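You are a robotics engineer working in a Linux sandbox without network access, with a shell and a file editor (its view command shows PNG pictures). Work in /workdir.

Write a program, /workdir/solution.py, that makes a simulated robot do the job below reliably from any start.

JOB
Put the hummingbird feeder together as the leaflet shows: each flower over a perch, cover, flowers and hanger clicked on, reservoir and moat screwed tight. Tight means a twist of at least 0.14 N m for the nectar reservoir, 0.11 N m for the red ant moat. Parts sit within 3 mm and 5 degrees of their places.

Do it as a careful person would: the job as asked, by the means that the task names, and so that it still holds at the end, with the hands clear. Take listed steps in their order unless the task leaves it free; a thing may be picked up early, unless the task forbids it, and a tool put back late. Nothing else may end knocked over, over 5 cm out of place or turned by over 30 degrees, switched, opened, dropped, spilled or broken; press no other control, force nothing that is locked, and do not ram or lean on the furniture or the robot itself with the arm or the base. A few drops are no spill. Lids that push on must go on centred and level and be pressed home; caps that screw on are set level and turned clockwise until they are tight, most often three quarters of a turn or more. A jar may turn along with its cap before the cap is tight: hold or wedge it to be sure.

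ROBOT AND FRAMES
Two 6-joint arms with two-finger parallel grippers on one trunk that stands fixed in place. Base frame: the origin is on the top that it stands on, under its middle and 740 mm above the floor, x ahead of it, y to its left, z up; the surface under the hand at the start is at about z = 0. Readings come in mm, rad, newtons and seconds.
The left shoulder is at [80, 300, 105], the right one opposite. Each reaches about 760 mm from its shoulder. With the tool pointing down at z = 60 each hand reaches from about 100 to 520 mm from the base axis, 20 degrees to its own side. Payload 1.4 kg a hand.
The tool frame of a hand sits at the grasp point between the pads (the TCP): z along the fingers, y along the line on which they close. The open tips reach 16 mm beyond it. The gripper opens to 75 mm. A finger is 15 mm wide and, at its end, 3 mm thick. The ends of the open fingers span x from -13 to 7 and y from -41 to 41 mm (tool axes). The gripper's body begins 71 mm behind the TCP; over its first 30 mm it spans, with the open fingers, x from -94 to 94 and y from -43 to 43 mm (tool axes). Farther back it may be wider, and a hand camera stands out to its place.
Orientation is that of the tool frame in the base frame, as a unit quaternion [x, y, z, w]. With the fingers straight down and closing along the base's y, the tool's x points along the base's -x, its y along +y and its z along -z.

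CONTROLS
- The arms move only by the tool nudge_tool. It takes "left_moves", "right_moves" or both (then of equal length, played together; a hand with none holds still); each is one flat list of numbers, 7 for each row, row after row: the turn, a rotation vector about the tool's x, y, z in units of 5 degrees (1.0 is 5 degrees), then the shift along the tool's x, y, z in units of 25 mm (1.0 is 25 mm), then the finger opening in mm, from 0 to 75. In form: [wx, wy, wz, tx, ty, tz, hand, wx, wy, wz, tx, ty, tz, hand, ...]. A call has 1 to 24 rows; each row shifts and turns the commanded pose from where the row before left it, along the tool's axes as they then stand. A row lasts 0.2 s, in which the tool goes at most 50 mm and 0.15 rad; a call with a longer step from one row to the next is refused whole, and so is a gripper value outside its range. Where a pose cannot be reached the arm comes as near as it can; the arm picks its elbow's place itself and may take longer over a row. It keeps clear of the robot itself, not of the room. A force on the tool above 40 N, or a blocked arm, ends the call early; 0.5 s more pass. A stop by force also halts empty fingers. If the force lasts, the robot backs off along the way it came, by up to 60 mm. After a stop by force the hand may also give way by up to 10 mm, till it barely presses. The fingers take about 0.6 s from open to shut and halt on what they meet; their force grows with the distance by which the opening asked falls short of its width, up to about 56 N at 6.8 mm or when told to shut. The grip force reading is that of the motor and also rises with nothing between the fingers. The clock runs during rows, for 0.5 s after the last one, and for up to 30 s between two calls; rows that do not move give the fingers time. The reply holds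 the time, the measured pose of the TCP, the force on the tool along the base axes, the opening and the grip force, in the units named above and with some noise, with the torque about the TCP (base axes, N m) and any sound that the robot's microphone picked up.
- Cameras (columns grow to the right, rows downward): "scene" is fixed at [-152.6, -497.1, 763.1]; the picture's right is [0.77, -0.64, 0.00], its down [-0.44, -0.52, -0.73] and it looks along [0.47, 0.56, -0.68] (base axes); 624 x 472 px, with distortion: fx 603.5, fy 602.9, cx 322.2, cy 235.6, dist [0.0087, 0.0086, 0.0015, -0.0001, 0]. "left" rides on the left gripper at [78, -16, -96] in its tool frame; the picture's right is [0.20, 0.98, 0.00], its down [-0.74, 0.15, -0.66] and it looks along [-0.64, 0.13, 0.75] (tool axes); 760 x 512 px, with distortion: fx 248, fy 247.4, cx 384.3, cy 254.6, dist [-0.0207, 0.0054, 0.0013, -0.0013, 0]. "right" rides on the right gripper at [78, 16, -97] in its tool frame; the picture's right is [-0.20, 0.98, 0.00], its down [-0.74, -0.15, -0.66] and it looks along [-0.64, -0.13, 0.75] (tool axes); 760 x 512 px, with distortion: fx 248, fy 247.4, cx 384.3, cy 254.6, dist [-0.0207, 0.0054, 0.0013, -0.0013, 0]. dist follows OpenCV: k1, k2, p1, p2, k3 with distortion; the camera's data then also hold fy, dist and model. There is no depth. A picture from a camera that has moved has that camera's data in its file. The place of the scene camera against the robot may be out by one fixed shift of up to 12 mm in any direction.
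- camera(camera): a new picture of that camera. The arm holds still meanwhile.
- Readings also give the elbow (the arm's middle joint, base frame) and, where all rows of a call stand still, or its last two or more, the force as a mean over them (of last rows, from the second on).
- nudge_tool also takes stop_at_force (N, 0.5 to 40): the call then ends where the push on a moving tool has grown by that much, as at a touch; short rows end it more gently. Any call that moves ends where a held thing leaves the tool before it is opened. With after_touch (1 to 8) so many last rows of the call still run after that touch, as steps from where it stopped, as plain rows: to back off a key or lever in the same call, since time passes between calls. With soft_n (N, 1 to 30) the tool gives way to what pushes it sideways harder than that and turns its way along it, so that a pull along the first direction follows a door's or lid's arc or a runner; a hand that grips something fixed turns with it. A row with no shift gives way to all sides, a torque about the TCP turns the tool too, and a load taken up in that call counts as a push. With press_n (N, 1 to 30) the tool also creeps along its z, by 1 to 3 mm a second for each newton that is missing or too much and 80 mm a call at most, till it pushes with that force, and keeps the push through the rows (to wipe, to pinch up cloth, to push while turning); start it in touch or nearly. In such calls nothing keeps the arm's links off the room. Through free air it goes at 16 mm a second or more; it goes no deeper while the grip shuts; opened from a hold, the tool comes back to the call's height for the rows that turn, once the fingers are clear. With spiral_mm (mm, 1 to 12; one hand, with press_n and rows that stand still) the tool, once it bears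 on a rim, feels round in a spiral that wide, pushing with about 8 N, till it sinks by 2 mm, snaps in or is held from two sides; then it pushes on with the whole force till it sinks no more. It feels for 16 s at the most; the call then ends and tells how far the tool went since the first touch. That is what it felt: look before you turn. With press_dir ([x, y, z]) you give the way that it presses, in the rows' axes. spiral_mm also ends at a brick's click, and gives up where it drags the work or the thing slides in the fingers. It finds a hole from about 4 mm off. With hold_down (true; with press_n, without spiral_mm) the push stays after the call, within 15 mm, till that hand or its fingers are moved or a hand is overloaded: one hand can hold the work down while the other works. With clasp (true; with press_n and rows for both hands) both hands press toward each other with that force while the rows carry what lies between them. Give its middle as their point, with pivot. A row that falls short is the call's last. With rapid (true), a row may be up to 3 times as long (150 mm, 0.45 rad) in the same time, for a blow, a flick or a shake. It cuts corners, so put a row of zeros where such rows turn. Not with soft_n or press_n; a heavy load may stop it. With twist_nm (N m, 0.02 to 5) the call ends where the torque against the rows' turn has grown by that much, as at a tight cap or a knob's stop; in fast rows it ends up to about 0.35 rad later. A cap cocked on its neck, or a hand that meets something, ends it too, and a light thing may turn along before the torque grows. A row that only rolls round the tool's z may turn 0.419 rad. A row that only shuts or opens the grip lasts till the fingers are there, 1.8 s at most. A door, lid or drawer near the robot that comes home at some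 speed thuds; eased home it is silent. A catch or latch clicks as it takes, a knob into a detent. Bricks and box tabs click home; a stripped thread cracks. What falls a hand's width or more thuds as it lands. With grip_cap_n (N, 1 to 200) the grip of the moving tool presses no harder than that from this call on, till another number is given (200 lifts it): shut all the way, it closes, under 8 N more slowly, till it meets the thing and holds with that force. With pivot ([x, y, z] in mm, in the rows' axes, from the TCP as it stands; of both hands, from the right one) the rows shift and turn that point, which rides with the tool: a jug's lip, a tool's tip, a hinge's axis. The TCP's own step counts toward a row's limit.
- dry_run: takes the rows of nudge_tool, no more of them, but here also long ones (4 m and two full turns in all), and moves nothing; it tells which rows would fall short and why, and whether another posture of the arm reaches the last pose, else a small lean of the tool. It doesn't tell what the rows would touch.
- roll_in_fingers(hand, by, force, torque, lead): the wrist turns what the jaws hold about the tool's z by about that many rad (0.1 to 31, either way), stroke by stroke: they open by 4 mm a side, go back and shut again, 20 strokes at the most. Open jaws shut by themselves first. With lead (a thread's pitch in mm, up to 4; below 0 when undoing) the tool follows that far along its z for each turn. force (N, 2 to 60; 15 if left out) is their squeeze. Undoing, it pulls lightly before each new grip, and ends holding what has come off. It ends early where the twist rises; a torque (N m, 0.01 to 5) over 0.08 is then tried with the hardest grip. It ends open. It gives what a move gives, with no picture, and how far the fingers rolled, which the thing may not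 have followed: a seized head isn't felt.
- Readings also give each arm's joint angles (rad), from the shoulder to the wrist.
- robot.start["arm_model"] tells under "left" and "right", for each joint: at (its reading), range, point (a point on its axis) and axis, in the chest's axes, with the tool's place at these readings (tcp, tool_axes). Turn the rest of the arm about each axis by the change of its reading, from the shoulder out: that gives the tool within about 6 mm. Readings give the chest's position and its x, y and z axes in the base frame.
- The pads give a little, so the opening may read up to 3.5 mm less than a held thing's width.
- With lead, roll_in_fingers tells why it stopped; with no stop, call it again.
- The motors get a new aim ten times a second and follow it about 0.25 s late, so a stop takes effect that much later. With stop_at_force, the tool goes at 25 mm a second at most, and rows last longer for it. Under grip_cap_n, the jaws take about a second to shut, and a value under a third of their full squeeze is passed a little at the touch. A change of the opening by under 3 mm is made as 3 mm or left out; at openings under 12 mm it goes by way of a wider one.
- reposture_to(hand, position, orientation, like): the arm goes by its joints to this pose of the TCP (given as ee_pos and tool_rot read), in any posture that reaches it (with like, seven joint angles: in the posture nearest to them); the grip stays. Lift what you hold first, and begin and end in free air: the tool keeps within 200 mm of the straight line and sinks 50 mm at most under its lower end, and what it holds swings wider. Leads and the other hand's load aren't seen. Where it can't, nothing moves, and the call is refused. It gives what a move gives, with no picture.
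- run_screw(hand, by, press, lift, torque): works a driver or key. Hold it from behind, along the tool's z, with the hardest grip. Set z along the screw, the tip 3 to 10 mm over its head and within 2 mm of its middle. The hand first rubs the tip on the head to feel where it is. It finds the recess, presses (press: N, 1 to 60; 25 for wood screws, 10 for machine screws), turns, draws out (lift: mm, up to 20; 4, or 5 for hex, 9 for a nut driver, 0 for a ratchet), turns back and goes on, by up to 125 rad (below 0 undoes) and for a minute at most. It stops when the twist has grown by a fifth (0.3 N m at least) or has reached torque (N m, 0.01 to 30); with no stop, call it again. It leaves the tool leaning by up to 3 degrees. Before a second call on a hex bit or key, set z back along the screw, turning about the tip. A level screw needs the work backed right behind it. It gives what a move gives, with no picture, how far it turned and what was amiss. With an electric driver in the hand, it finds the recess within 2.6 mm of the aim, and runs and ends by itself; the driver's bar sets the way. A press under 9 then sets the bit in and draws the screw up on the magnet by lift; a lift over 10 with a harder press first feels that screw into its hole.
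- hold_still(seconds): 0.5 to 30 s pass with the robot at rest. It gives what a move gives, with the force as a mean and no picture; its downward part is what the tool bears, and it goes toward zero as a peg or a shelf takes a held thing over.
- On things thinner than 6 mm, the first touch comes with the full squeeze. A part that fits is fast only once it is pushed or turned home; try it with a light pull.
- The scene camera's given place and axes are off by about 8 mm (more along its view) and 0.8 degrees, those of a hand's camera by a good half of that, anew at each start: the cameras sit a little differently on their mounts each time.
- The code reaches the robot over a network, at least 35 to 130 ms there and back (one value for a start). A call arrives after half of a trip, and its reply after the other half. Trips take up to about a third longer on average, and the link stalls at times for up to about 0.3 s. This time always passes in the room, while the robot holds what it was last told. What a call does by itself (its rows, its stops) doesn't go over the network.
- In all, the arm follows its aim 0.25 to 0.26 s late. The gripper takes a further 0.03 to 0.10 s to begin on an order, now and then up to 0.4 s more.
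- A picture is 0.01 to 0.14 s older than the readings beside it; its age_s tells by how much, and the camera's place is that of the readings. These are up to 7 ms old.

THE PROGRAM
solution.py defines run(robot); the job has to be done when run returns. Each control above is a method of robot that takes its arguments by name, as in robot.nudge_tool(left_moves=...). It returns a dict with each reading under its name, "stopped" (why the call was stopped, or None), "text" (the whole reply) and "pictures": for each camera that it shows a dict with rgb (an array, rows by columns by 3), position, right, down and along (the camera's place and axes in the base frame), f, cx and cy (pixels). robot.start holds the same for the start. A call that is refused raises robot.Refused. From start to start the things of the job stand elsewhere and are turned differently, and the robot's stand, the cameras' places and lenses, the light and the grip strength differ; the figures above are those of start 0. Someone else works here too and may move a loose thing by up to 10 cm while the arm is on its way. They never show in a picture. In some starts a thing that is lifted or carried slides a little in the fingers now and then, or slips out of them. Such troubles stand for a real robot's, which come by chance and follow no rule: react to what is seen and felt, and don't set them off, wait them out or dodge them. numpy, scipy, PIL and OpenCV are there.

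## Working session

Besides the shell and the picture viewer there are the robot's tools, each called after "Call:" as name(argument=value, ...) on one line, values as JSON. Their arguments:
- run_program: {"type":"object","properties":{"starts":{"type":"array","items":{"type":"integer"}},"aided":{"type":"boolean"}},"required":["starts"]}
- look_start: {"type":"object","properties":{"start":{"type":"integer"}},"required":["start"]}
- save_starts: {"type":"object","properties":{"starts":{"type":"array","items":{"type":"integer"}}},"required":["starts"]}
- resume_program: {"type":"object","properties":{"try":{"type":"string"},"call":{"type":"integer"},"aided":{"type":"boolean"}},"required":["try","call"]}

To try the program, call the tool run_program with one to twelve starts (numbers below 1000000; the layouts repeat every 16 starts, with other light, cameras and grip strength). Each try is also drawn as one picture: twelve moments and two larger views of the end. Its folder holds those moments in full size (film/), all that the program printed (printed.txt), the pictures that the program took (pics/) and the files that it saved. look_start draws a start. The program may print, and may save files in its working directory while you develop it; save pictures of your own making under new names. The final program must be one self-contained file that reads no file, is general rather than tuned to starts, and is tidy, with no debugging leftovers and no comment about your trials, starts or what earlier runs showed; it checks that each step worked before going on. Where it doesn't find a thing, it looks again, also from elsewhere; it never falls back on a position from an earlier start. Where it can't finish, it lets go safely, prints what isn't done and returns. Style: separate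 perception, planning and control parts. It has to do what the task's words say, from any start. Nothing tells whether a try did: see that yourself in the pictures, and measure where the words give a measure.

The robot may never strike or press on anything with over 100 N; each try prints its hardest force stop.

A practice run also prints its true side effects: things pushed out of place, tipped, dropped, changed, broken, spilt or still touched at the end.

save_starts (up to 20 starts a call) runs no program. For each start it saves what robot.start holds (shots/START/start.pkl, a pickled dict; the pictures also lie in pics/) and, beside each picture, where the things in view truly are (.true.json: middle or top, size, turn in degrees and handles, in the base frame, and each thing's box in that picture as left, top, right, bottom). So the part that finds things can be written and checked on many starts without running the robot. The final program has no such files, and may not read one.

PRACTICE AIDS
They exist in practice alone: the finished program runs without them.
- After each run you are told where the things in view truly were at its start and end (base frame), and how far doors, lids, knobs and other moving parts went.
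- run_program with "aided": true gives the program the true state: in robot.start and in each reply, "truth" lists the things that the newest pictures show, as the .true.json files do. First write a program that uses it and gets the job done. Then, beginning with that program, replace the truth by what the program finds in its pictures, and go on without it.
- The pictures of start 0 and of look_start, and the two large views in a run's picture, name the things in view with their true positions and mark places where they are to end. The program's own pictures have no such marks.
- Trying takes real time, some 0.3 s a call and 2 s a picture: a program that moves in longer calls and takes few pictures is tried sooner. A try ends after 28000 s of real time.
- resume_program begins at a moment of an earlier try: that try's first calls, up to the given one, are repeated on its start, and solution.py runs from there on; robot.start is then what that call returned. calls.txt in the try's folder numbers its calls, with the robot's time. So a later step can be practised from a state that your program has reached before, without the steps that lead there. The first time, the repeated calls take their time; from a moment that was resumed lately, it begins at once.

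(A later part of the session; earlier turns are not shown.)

View /tmp/a.png

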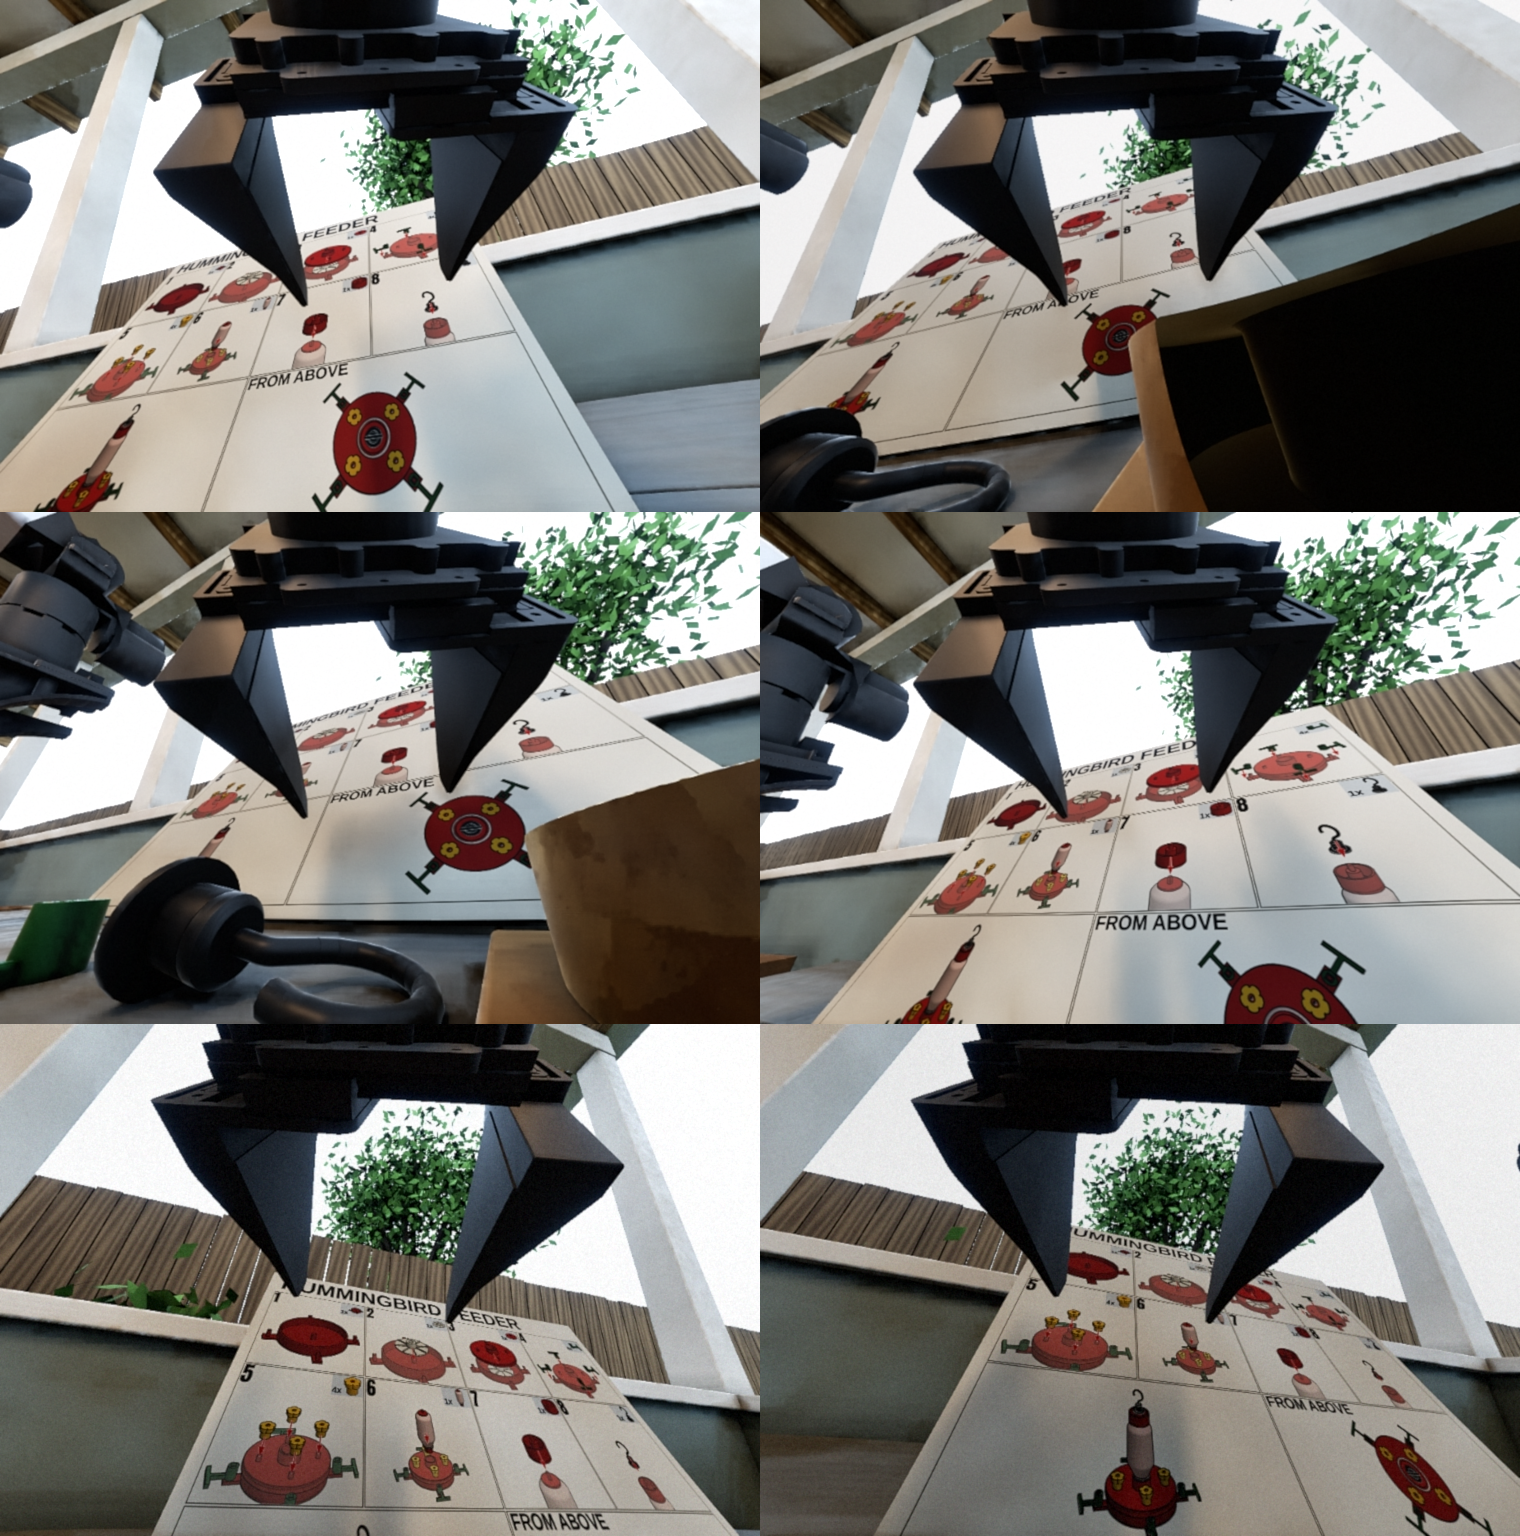

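```bash
cd /workdir; cat > dev/kin0.py <<'E'
import numpy as np, pickle
from scipy.spatial.transform import Rotation as Rot
d=pickle.load(open('shots/0/start.pkl','rb'))
for s in (0,1,5,11):
  d=pickle.load(open(f'shots/{s}/start.pkl','rb'))
  for side in('left','right'):
    m=d['arm_model'][side]
    # go to zero config
    ax=np.array(m['axis']);pt=np.array(m['point']);at=np.array(m['at'])
    q0=np.array([0,0,0,0,0,np.pi/2,0])
    T=np.eye(4);out=[]
    for i in range(7):
        if i==2: continue
        a=ax[i]/np.linalg.norm(ax[i])
        out.append((T[:3,:3]@a,T[:3,:3]@pt[i]+T[:3,3]))
        R=Rot.from_rotvec(a*(q0[i]-at[i])).as_matrix();M=np.eye(4);M[:3,:3]=R;M[:3,3]=pt[i]-R@pt[i];T=T@M
    print(s,side)
    if s==0:
      for a,p in out: print('  ',a.round(4),p.round(1))
    print('  tcp',(T[:3,:3]@m['tcp']+T[:3,3]).round(1),(T[:3,:3]@np.array(m['tool_axes']).T).round(4).tolist(), m['range'][6])
E
python3 dev/kin0.py
```

```text
0 left
   [ 0.  0. -1.] [ 60.  300.  -40.9]
   [-0.  1.  0.] [ 80. 300.   0.]
   [-0.  1. -0.] [ 79.9 300.  264.1]
   [-0.  1. -0.] [ 20.  299.9 509.1]
   [-1. -0. -0.] [-19.4 300.  583.1]
   [ 1.e-04  1.e-04 -1.e+00] [ 20.  300.  618.3]
  tcp [ 64.  300.  749.4] [[1.0, -0.0, -0.0001], [0.0, 1.0, -0.0001], [0.0, 0.0001, 1.0]] [-2.05949, 2.05949]
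0 right
   [0. 0. 1.] [  60.  -300.   -40.9]
   [-0.  1.  0.] [  80. -300.    0.]
   [-0.  1.  0.] [  79.9 -300.   264. ]
   [-0.  1. -0.] [  20.  -300.   509.1]
   [1.e+00 0.e+00 1.e-04] [ -19.6 -300.   583. ]
   [-0.e+00 -1.e-04  1.e+00] [  20.  -300.   618.4]
  tcp [  63.9 -300.1  749.4] [[1.0, -0.0, -0.0], [0.0001, 1.0, -0.0001], [-0.0, 0.0, 1.0]] [-2.05949, 2.05949]
1 left
  tcp [ 64.  300.  749.3] [[1.0, -0.0001, 0.0], [0.0, 1.0, 0.0], [0.0001, 0.0, 1.0]] [-2.05949, 2.05949]
1 right
  tcp [  64.  -300.   749.3] [[1.0, -0.0, 0.0], [0.0001, 1.0, 0.0001], [-0.0, -0.0001, 1.0001]] [-2.05949, 2.05949]
5 left
  tcp [ 64.  300.  749.4] [[1.0, -0.0001, 0.0001], [0.0002, 1.0, -0.0], [-0.0001, -0.0001, 1.0]] [-2.05949, 2.05949]
5 right
  tcp [  64.  -300.   749.3] [[1.0001, 0.0001, -0.0], [0.0, 1.0, -0.0001], [0.0001, 0.0001, 1.0]] [-2.05949, 2.05949]
11 left
  tcp [ 64.1 300.  749.3] [[1.0001, 0.0, 0.0002], [0.0, 1.0, -0.0001], [-0.0002, 0.0, 1.0]] [-2.05949, 2.05949]
11 right
  tcp [  64.  -300.   749.4] [[1.0, -0.0001, 0.0002], [0.0001, 1.0, -0.0], [-0.0001, -0.0, 1.0]] [-2.05949, 2.05949]
```

```bash
cd /workdir; cat > dev/lib1.py <<'E'
import numpy as np, pickle, time, os
from scipy.spatial.transform import Rotation as Rot
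np.set_printoptions(suppress=True,linewidth=200)
def rv(v): return Rot.from_rotvec(v).as_matrix()
def logR(R): return Rot.from_matrix(R).as_rotvec()
def Rx(a): c,s=np.cos(a),np.sin(a); return np.array([[1,0,0],[0,c,-s],[0,s,c]])
def Ry(a): c,s=np.cos(a),np.sin(a); return np.array([[c,0,s],[0,1,0],[-s,0,c]])
def Rz(a): c,s=np.cos(a),np.sin(a); return np.array([[c,-s,0],[s,c,0],[0,0,1]])
DOWN=np.diag([-1.,1,-1])
def down(yaw=0,pitch=0): return Rz(np.radians(yaw))@Ry(-np.radians(pitch))@DOWN
SGN={'left':1,'right':-1}
LO=np.array([-2.58,-1.535,0.035,-1.535,-1.535,-2.059]);HI=np.array([2.58,2.059,3.054,1.535,1.535,2.059])
def q_from(side,j):
    s=-SGN[side]
    return np.array([s*j[0],j[1],j[3],j[4],s*(j[5]-np.pi/2),s*j[6]])
def fk(side,q):
    p=np.array([60,300*SGN[side],105.]);R=Rz(q[0]);p=p+R@[20,0,0]
    R=R@Ry(q[1]);p=p+R@[0,0,264]
    R=R@Ry(q[2]);p=p+R@[-60,0,245]
    R=R@Ry(q[3]);p=p+R@[0,0,74]
    R=R@Rx(q[4])@Rz(q[5]);return p+R@[44,0,166.3],R
def ik(side,p,R):
    W=p-R@[44,0,166.3]-[60,300*SGN[side],105.]
    q1=np.arctan2(W[1],W[0]);M=Rz(-q1)@R
    phi=np.arctan2(M[0,2],M[2,2])
    if phi<-1: phi+=2*np.pi
    q5=-np.arcsin(np.clip(M[1,2],-1,1));q6=np.arctan2(M[1,0],M[1,1])
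    r=np.hypot(W[0],W[1])-20-74*np.sin(phi);z=W[2]-74*np.cos(phi)
    L2=np.hypot(60,245);g=np.arctan2(60,245)
    c=(r*r+z*z-264**2-L2**2)/(2*264*L2)
    if abs(c)>1: return None
    e=np.arccos(c);q2=np.arctan2(r,z)-np.arctan2(L2*np.sin(e),264+L2*c);q3=e+g
    return np.array([q1,q2,q3,phi-q2-q3,q5,q6])
def ok(side,p,R,m=0.02):
    q=ik(side,np.array(p,float),R)
    return q is not None and (q>LO+m).all() and (q<HI-m).all()
LOG=[]
class Arm:
    def __init__(s,robot,side):
        s.r=robot;s.side=side;s.grip=75;s.upd(robot.start);s.cp=s.p.copy();s.cR=s.R.copy()
    def upd(s,d):
        s.d=d;s.p=np.array(d[s.side+'_ee_pos']);s.R=Rot.from_quat(d[s.side+'_tool_rot']).as_matrix();s.q=q_from(s.side,d[s.side+'_joint angles'])
    def play(s,poses,grip=None,show=True,**kw):
        if grip is not None: s.grip=grip
        for i in range(0,len(poses),24):
            rows=[]
            for p,R in poses[i:i+24]:
                rows+=list(logR(s.cR.T@R)/np.radians(5))+list(s.cR.T@(p-s.cp)/25)+[s.grip];s.cp=p;s.cR=R
            d=s.r.nudge_tool(**{s.side+'_moves':[float(x) for x in rows]},**kw);s.upd(d)
            LOG.append(('move',s.side,dict(cp=s.cp,cR=s.cR,d={k:v for k,v in d.items() if k not in('truth','text')})))
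            extra={k:v for k,v in d.items() if not any(t in k for t in('_ee_pos','_tool_rot','_wrist_','_grip_w','_grasp_f','_joint a','_elbow','chest','clock','text','truth','pictures','joints allow')) and v is not None}
            if extra: print('   !',extra)
            if d['stopped']:
                s.cp=s.p.copy();s.cR=s.R.copy();break
        if show: print(s.side,'cmd',s.cp.round(1),'err',(s.p-s.cp).round(1),'dq',np.degrees(s.q-ik(s.side,s.cp,s.cR)).round(2),'F',d[s.side+'_wrist_force'],'w',d[s.side+'_grip_width'],d[s.side+'_grasp_force'])
        return d
    def go(s,p,R,grip=None,step=30,astep=0.12,**kw):
        p=np.array(p,float)
        w=logR(s.cR.T@R);n=int(max(1,np.ceil(np.linalg.norm(p-s.cp)/step),np.ceil(np.linalg.norm(w)/astep)))
        poses=[(s.cp+(p-s.cp)*i/n,s.cR@rv(w*i/n)) for i in range(1,n+1)]
        if not all(ok(s.side,*x,0.005) for x in poses): print('UNREACHABLE',p);return None
        return s.play(poses,grip,**kw)
    def goj(s,p,R,grip=None,**kw):
        p=np.array(p,float)
        if not ok(s.side,p,R): print('UNREACHABLE',p);return None
        q0=ik(s.side,s.cp,s.cR);q1=ik(s.side,p,R);n=1
        while True:
            poses=[fk(s.side,q0+(q1-q0)*i/n) for i in range(n+1)]
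            if all(np.linalg.norm(a[0]-b[0])<40 and np.linalg.norm(logR(a[1].T@b[1]))<0.14 for a,b in zip(poses,poses[1:])): break
            n+=1
        return s.play(poses[1:],grip,**kw)
    def pic(s,tag='',cam=None):
        d=s.r.camera(camera=cam or s.side);LOG.append(('pic',cam or s.side,dict(tag=tag,pic=d['pictures'][cam or s.side],truth=d.get('truth'),q=s.q,p=s.p,R=s.R,w=s.d[s.side+'_grip_width'])));return d
def dump():
    pickle.dump(LOG,open('log.pkl','wb'))
E
cat > /tmp/t.py <<'E'
import sys;sys.path.insert(0,'/workdir/dev')
from lib1 import *
d=pickle.load(open('shots/0/start.pkl','rb'))
for side in SGN:
    q=q_from(side,d['arm_model'][side]['at']);p,R=fk(side,q);print(p,d[side+'_ee_pos'],logR(R.T@Rot.from_quat(d[side+'_tool_rot']).as_matrix()),ik(side,p,R)-q)
print('max z by r, pitch')
for pitch in(0,5,10,15,20,30,45,60,90):
    row=[]
    for r in range(50,760,50):
        zs=[z for z in range(0,500,2) if ok('left',[60+r,300,z],down(0,pitch))]
        row.append(f'{zs[0]:3d}-{zs[-1]:3d}' if zs else '   -   ')
    print(pitch,' '.join(row))
print('  ',' '.join(f'{r:7d}' for r in range(50,760,50)))
E
python3 /tmp/t.py
```

```text
[399.95221303 296.46281824 130.89001554] [400.2, 296.7, 130.7] [-0.00097867 -0.00030718 -0.00088731] [-0.  0. -0.  0. -0. -0.]
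[ 399.38331872 -296.4623724   130.39542356] [399.3, -296.6, 130.3] [ 0.00078428  0.00055572 -0.00140121] [-0.  0.  0. -0. -0. -0.]
max z by r, pitch
0   0-108   0-144   0-164   0-172   0-172   0-162   0-142   0-106   0- 46    -       -       -       -       -       -   
5   0-112   0-152   0-176   0-190   0-192   0-186   0-168   0-138   0- 88    -       -       -       -       -       -   
10   0-116   0-162   0-190   0-206   0-212   0-208   0-194   0-168   0-126   0- 46    -       -       -       -       -   
15   0-120   0-174   0-206   0-224   0-232   0-232   0-220   0-198   0-160   0- 94    -       -       -       -       -   
20   0-124   0-186   0-222   0-244   0-254   0-254   0-246   0-226   0-192   0-134   0- 28    -       -       -       -   
30  28-140   0-218   0-260   0-284   0-298   0-302   0-296   0-280   0-250   0-202   0-130   0- 10    -       -       -   
45    -     66-282   0-328   0-354   0-370   0-376   0-370   0-356   0-330   0-290   0-240   0-172   0- 62    -       -   
60    -       -    106-408  38-432  26-444   0-448   0-440   0-424   0-400   0-370   0-330   0-280   0-210   0- 96    -   
90    -       -       -    226-498 152-498 142-498  84-498  76-498  58-498  26-498   0-488   0-448   0-398   0-330   0-224
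        50     100     150     200     250     300     350     400     450     500     550     600     650     700     750
```

```bash
cd /workdir; cat > solution.py <<'E'
import sys;sys.path.insert(0,'/workdir/dev')
from lib1 import *
def run(robot):
    A={s:Arm(robot,s) for s in SGN}
    T=robot.start['truth']
    def near(name,x,y): return min((t for t in T if name in t['name']),key=lambda t:np.hypot(t['centre'][0]-x,t['centre'][1]-y))
    t0=time.time()
    jobs=[('right',near('moat',0,0)),('right',near('flower',360,-244)),('right',near('perch',349,-336)),('right',near('block',0,0)),('right',near('hanger',0,0)),('right',near('reservoir',0,0)),('right',near('basin',0,0)),
      ('left',near('cover',0,0)),('left',near('baffle',0,0)),('left',near('basin',0,0))]
    for side,t in jobs:
        a=A[side];c=np.array(t['centre'],float);top=t['foot_top_z'][1]
        if side=='left' and A['right'].cp[1]>-250: A['right'].goj([350,-300,140],down(0))
        az=np.degrees(np.arctan2(c[1]-300*SGN[side],c[0]-60))
        for dy,pitch,ahead in((0,0,35),(-70,0,20),(70,0,20),(0,30,35),(-50,30,35),(50,30,35)):
            yaw=az+dy;u=Rz(np.radians(yaw))@[1,0,0]
            z=max(top+28,55) if pitch==0 else max(top+28,62)
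            if 'reserv' in t['name'] or 'basin' in t['name']: z=95
            p=np.r_[c[:2],z]+u*ahead
            if p[0]>490 and p[1]>-230 and p[1]<270: p[0]=490
            if not ok(side,p,down(yaw,pitch)): print('skip',t['name'],dy,pitch);continue
            up=a.cp.copy();up[2]=max(up[2],100);
            if ok(side,up,a.cR): a.go(up,a.cR,show=False)
            hi=p.copy();hi[2]=max(100,z)
            if ok(side,hi,down(yaw,pitch)): a.goj(hi,down(yaw,pitch),show=False)
            a.goj(p,down(yaw,pitch));a.pic(t['name'])
        print(t['name'],time.time()-t0)
    dump()
E
```

```text
(no output)
```

Call:
run_program(starts=[0], aided=true)

```text
start 0: the program ran to its end; ended at 264 s after 223 calls; force stops 0; side effects: none; picture: runs/004_start0/film.png
truly, at the start (base frame, mm): feeder basin middle [250.0, 21.0, 13.0], turned -64.0 degrees; white baffle ring middle [422.0, 457.0, 9.0], turned -120.0 degrees; green perch middle [169.0, 316.0, 10.0], turned 160.0 degrees; green perch middle [328.0, 389.0, 10.0], turned 97.0 degrees; green perch middle [349.0, -336.0, 10.0], turned 141.0 degrees; green perch middle [431.0, 35.0, 10.0], turned -166.0 degrees; feeder cover middle [364.0, 266.0, 15.0], turned -87.0 degrees; yellow flower port middle [219.0, 187.0, 11.0], turned -86.0 degrees; yellow flower port middle [216.0, -201.0, 11.0], turned -122.0 degrees; yellow flower port middle [419.0, 105.0, 11.0], turned -137.0 degrees; yellow flower port middle [360.0, -244.0, 11.0], turned -26.0 degrees; nectar reservoir middle [155.0, -69.0, 29.0], turned -58.0 degrees; red ant moat middle [445.0, -286.0, 20.0], turned -120.0 degrees; hanger middle [447.0, -42.0, 8.0], turned 2.0 degrees; drying block middle [410.0, -150.0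, 13.0], turned -90.0 degrees; leaflet middle [614.0, 20.0, 133.0], turned -90.0 degrees
truly, at the end (base frame, mm): feeder basin middle [250.0, 21.0, 13.0], turned -64.0 degrees; white baffle ring middle [422.0, 457.0, 9.0], turned -120.0 degrees; green perch middle [169.0, 316.0, 10.0], turned 160.0 degrees; green perch middle [328.0, 389.0, 10.0], turned 97.0 degrees; green perch middle [349.0, -336.0, 10.0], turned 141.0 degrees; green perch middle [431.0, 35.0, 10.0], turned -166.0 degrees; feeder cover middle [364.0, 266.0, 15.0], turned -87.0 degrees; yellow flower port middle [219.0, 187.0, 11.0], turned -86.0 degrees; yellow flower port middle [419.0, 105.0, 11.0], turned -137.0 degrees; yellow flower port middle [360.0, -244.0, 11.0], turned -26.0 degrees; nectar reservoir middle [155.0, -69.0, 29.0], turned -58.0 degrees; red ant moat middle [445.0, -286.0, 20.0], turned -120.0 degrees; hanger middle [447.0, -42.0, 8.0], turned 2.0 degrees; drying block middle [410.0, -150.0, 13.0], turned -90.0 degrees; leaflet middle [614.0, 20.0, 133.0], turned -90.0 degrees
n 90.34065532684326
right cmd [ 350. -300.  140.] err [1.4 3.2 1.6] dq [ 0.4  -0.16 -0.2  -0.13 -0.5  -0.92] F [-0.1, -0.2, -1.4] w 75.0 0.1
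   ! {'left_mean force': [0.26, 0.21, -0.07], 'right_mean force': [-0.64, -0.18, -1.44]}
left cmd [398.8 262.1  57. ] err [-4.6 -1.8  2.9] dq [-0.09 -0.2  -0.23  1.31  0.39 -0.4 ] F [0.9, 0.8, 0.5] w 75.0 0.1
left cmd [368.7 246.6  57. ] err [-4.1  0.4  1.5] dq [ 0.11  0.06 -0.37  1.32  0.27 -0.42] F [-0.3, -0.7, 0.5] w 75.0 0.0
left cmd [372.9 283.9  57. ] err [-8.8 -0.7 -0.6] dq [ 0.11 -0.63  1.11  0.74  0.27  0.82] F [0.1, -1.0, 0.3] w 75.0 0.0
left cmd [398.8 262.1  62. ] err [-8.   0.9 -0.3] dq [ 0.31 -0.22 -0.28  2.39  0.5  -0.17] F [0.4, -0.9, 1.0] w 75.0 0.0
left cmd [383.4 236.9  62. ] err [-7.  -1.8  1.3] dq [-0.76 -0.19 -0.53  2.19 -0.81 -0.82] F [-0.5, 0.2, 0.8] w 75.0 0.1
left cmd [389.3 290.1  62. ] err [-8.   0.6  0.1] dq [ 0.18 -0.53  0.21  1.78  0.61  0.42] F [0.2, -0.4, 1.3] w 75.0 0.0
feeder cover 107.41842913627625
left cmd [454.1 470.9  55. ] err [5.4 2.1 1.7] dq [-0.24 -0.36  0.11 -1.38 -1.21 -1.89] F [-3.4, -1.5, -0.7] w 75.0 0.0
left cmd [435.8 442.5  55. ] err [-8.3 -3.8  2.1] dq [-0.22 -0.53  0.64  1.51 -0.3  -0.76] F [1.7, 1.7, 0.3] w 75.0 0.0
left cmd [420.8 477.   55. ] err [-8.3 -3.5 -0.1] dq [ 0.02 -0.7   1.22  0.71 -0.18  0.59] F [1.4, 0.8, 0.7] w 75.0 0.1
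left cmd [454.1 470.9  62. ] err [-8.4 -3.8 -1.4] dq [-0.07 -0.54  0.6   1.72 -0.3  -0.52] F [-1.1, 0.4, 1.6] w 75.0 0.1
left cmd [453.3 441.4  62. ] err [-7.5 -2.8  0.4] dq [-0.06 -0.34 -0.03  1.97 -0.64 -0.54] F [0.0, -0.2, 0.9] w 75.0 0.0
left cmd [432.  490.5  62. ] err [-5.9 -4.1  1.7] dq [-0.02 -0.11 -0.6   2.42  0.61  0.36] F [-0.2, 0.3, 0.5] w 75.0 0.1
white baffle ring 121.25036692619324
left cmd [269.7  -7.9  95. ] err [1.9 0.6 2.2] dq [ 0.17  0.39 -1.08  0.82 -0.41 -0.4 ] F [-0.7, 0.6, 1.0] w 75.0 0.1
left cmd [238.3   4.8  95. ] err [-1.6  2.   1.4] dq [-0.25  0.23 -0.51  1.11 -0.3  -0.63] F [1.2, -2.1, 0.1] w 75.0 0.1
left cmd [269.4  25.9  95. ] err [-1.   2.   1.2] dq [ 0.07 -0.17 -0.05  0.48 -0.18  0.28] F [1.5, -1.7, -0.1] w 75.0 0.1
left cmd [269.7  -7.9  95. ] err [-3.5  1.   1.4] dq [-0.23  0.04 -0.63  1.44  0.22 -0.52] F [2.1, -1.4, 1.4] w 75.0 0.1
left cmd [240.5 -12.7  95. ] err [0.1 1.1 2.7] dq [-0.19 -0.13 -0.59  0.76 -0.76 -0.56] F [-0.2, 0.6, 1.4] w 75.0 0.0
left cmd [284.8  17.5  95. ] err [-3.   0.6  2.2] dq [-0.05 -0.42 -0.13  0.64  0.79  0.34] F [0.2, 0.0, 1.9] w 75.0 0.1
feeder basin 135.52429342269897
```

```bash
cd /workdir; cat > dev/sheet.py <<'E'
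import sys;sys.path.insert(0,'/workdir/dev')
from lib1 import *
import cv2
def proj(pic,P):
    R=np.array([pic['right'],pic['down'],pic['along']]);c=(np.atleast_2d(P)-pic['position'])@R.T
    K=np.array([[pic['f'],0,pic['cx']],[0,pic['fy'],pic['cy']],[0,0,1]])
    return cv2.projectPoints(c.astype(float),np.zeros(3),np.zeros(3),K,np.array(pic['dist'],float))[0][:,0]
def sheet(ims,cols,fn):
    h=max(i.shape[0] for i in ims);w=max(i.shape[1] for i in ims);rows=-(-len(ims)//cols)
    W=np.zeros((rows*h,cols*w,3),np.uint8)
    for k,i in enumerate(ims): W[k//cols*h:k//cols*h+i.shape[0],k%cols*w:k%cols*w+i.shape[1]]=i
    cv2.imwrite(fn,W[...,::-1])
def crop(rgb,c,half,size,gamma=1):
    s=size/(2*half);M=np.array([[-s,0,size/2+s*c[0]],[0,-s,size/2+s*c[1]]],float)
    o=cv2.warpAffine(rgb,M,(size,size),flags=cv2.INTER_CUBIC)
    return (255*(o/255.)**gamma).astype(np.uint8)
E
cat > /tmp/t.py <<'E'
import sys;sys.path.insert(0,'/workdir/dev')
from sheet import *
L=pickle.load(open('runs/004_start0/log.pkl','rb'))
G={}
for k,side,e in L:
    if k!='pic':continue
    ts=[t for t in e['truth'] if t['name']==e['tag']]
    t=min(ts,key=lambda t:np.linalg.norm(t['centre']-e['p']))
    b=t.get('box');u=proj(e['pic'],t['centre'])[0]
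    c=[(b[0]+b[2])/2,(b[1]+b[3])/2];print(side,e['tag'],b,(u-c).round(1))
    half=max(b[2]-b[0],b[3]-b[1])*0.6
    G.setdefault(e['tag'],[]).append(crop(e['pic']['rgb'],c,half,400,0.7))
sheet(G['red ant moat'][:4]+G['red ant moat'][4:]+G['yellow flower port']+G['green perch']+G['hanger'],5,'/tmp/a.png')
sheet([cv2.resize(i,(400,400)) for i in G['drying block']+G['nectar reservoir']+G['white baffle ring']],5,'/tmp/b.png')
E
python3 /tmp/t.py | awk 'NR%3==0'
```

```text
Traceback (most recent call last):
  File "/tmp/t.py", line 10, in <module>
    c=[(b[0]+b[2])/2,(b[1]+b[3])/2];print(side,e['tag'],b,(u-c).round(1))
        ~^^^
TypeError: 'NoneType' object is not subscriptable
```

View /tmp/a.png

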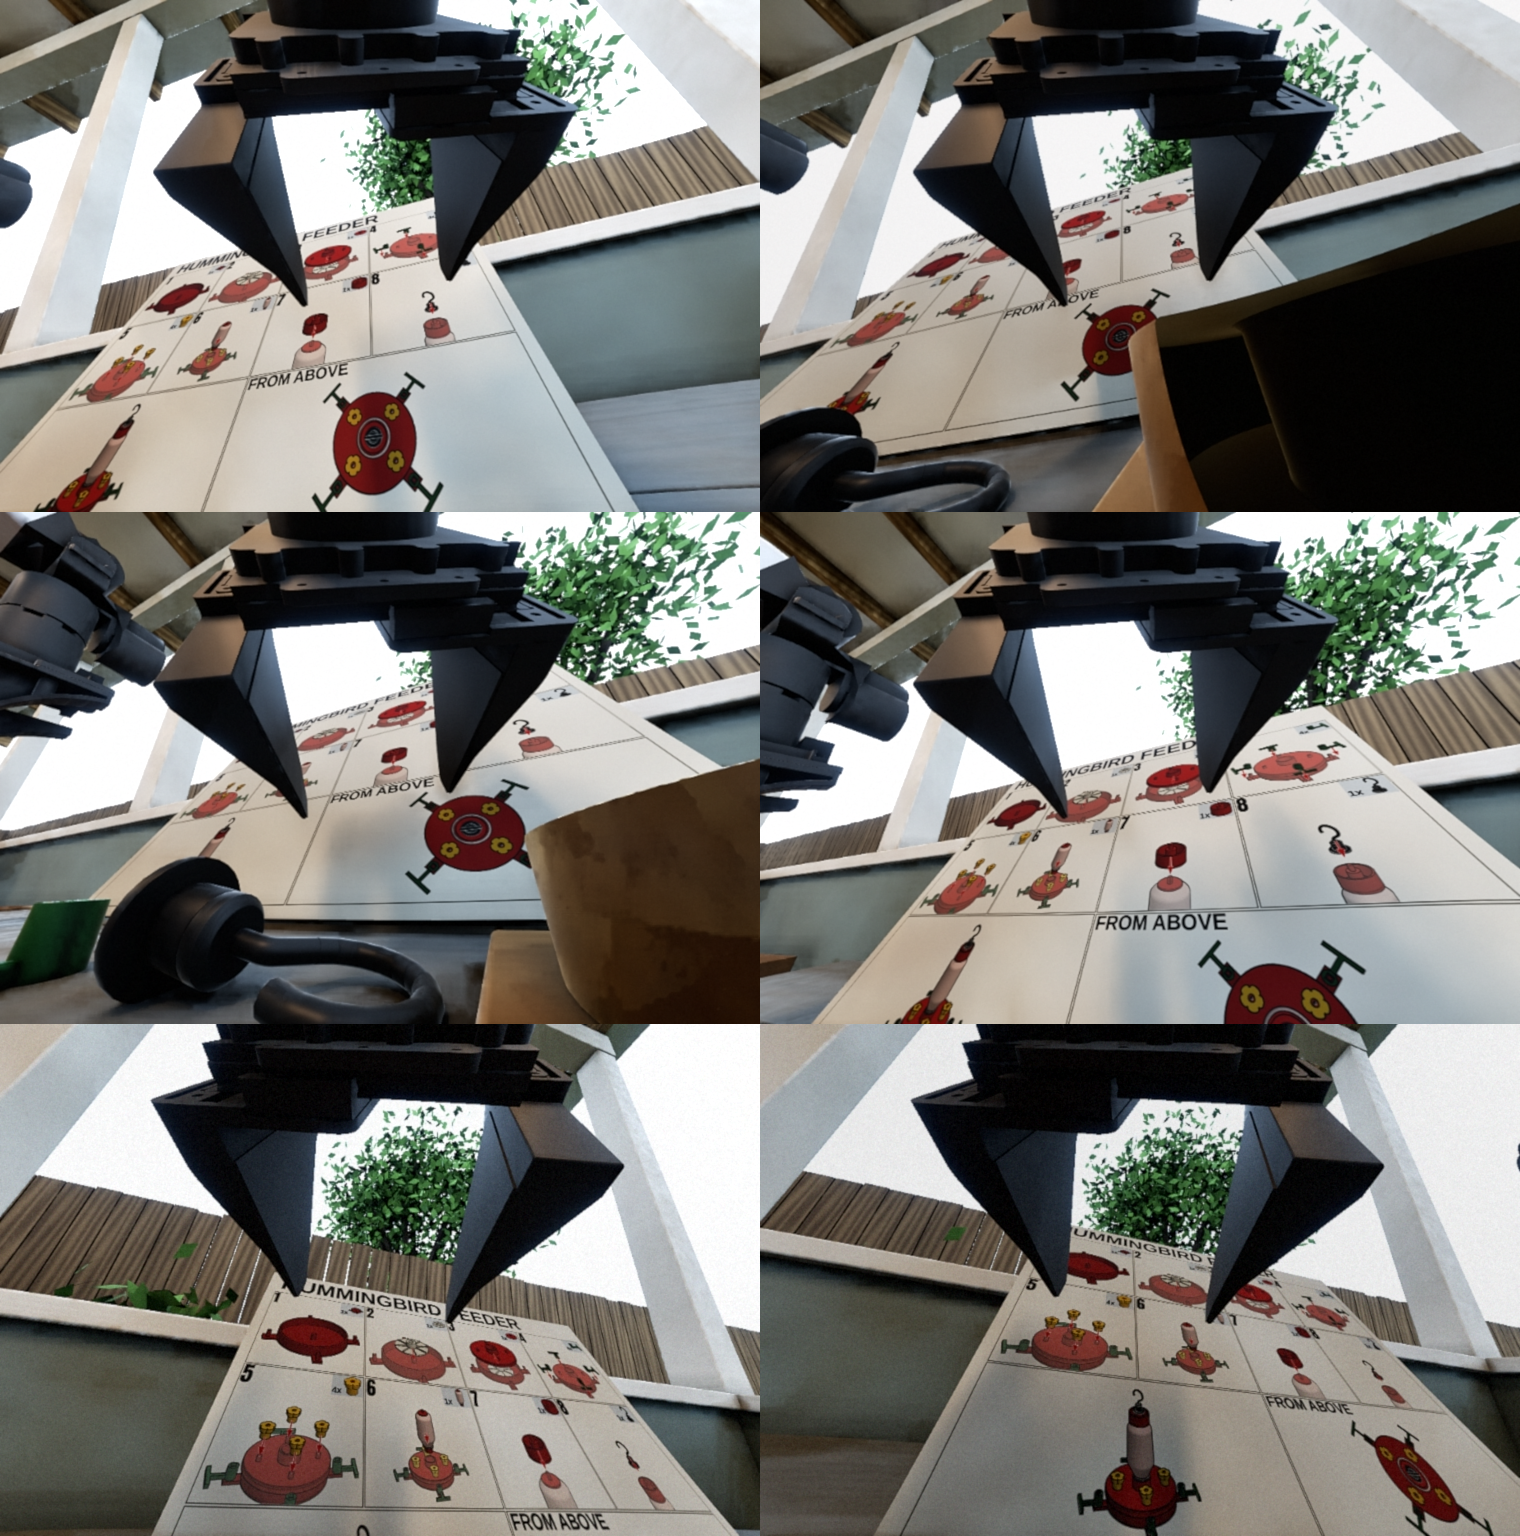

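View /tmp/b.png

```text
The path /tmp/b.png does not exist. Please provide a valid path.
```

```bash
cd /workdir; cat >> dev/sheet.py <<'E'
def lookat(pic,P,halfmm,size,gamma=0.7):
    P=np.array(P,float);a=P-pic['position'];D=np.linalg.norm(a);a/=D
    r=np.cross(-np.array(pic['down']),a);r=-r/np.linalg.norm(r);r=np.cross(a,pic['down']);r/=np.linalg.norm(r);dn=np.cross(a,r)
    g=(np.arange(size)-size/2+.5)/size*2*halfmm
    X=P+g[None,:,None]*r+g[:,None,None]*dn
    R=np.array([pic['right'],pic['down'],pic['along']]);c=(X-pic['position'])@R.T
    x=c[...,0]/c[...,2];y=c[...,1]/c[...,2];k1,k2,p1,p2,k3=pic['dist'];r2=x*x+y*y;k=1+k1*r2+k2*r2*r2
    u=pic['f']*(x*k+2*p1*x*y+p2*(r2+2*x*x))+pic['cx'];v=pic['fy']*(y*k+p1*(r2+2*y*y)+2*p2*x*y)+pic['cy']
    o=cv2.remap(pic['rgb'],u.astype(np.float32),v.astype(np.float32),cv2.INTER_CUBIC)
    return (255*(o/255.)**gamma).astype(np.uint8)
E
cat > /tmp/t.py <<'E'
import sys;sys.path.insert(0,'/workdir/dev')
from sheet import *
L=pickle.load(open('runs/004_start0/log.pkl','rb'))
G={}
for k,side,e in L:
    if k!='pic':continue
    ts=[t for t in e['truth'] if t['name']==e['tag']]
    t=min(ts,key=lambda t:np.linalg.norm(t['centre']-e['p']))
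    half=max(t['size'])*0.6+10
    G.setdefault(e['tag'],[]).append(lookat(e['pic'],t['centre'],half,400 if half<80 else 600))
print({k:len(v) for k,v in G.items()})
sheet(G['red ant moat'][:5]+G['yellow flower port'][:5]+G['green perch'][:5]+G['hanger'],5,'/tmp/a.png')
sheet(G['drying block'][2:]+G['white baffle ring'][2:]+[cv2.resize(i,(400,400)) for i in G['nectar reservoir']],4,'/tmp/b.png')
sheet(G['feeder basin'][6:][:3]+G['feeder basin'][6:][4:5]+G['feeder cover'][2:4],3,'/tmp/c.png')
E
python3 /tmp/t.py
```

```text
{'red ant moat': 6, 'yellow flower port': 6, 'green perch': 6, 'drying block': 6, 'hanger': 3, 'nectar reservoir': 6, 'feeder basin': 12, 'feeder cover': 6, 'white baffle ring': 6}
```

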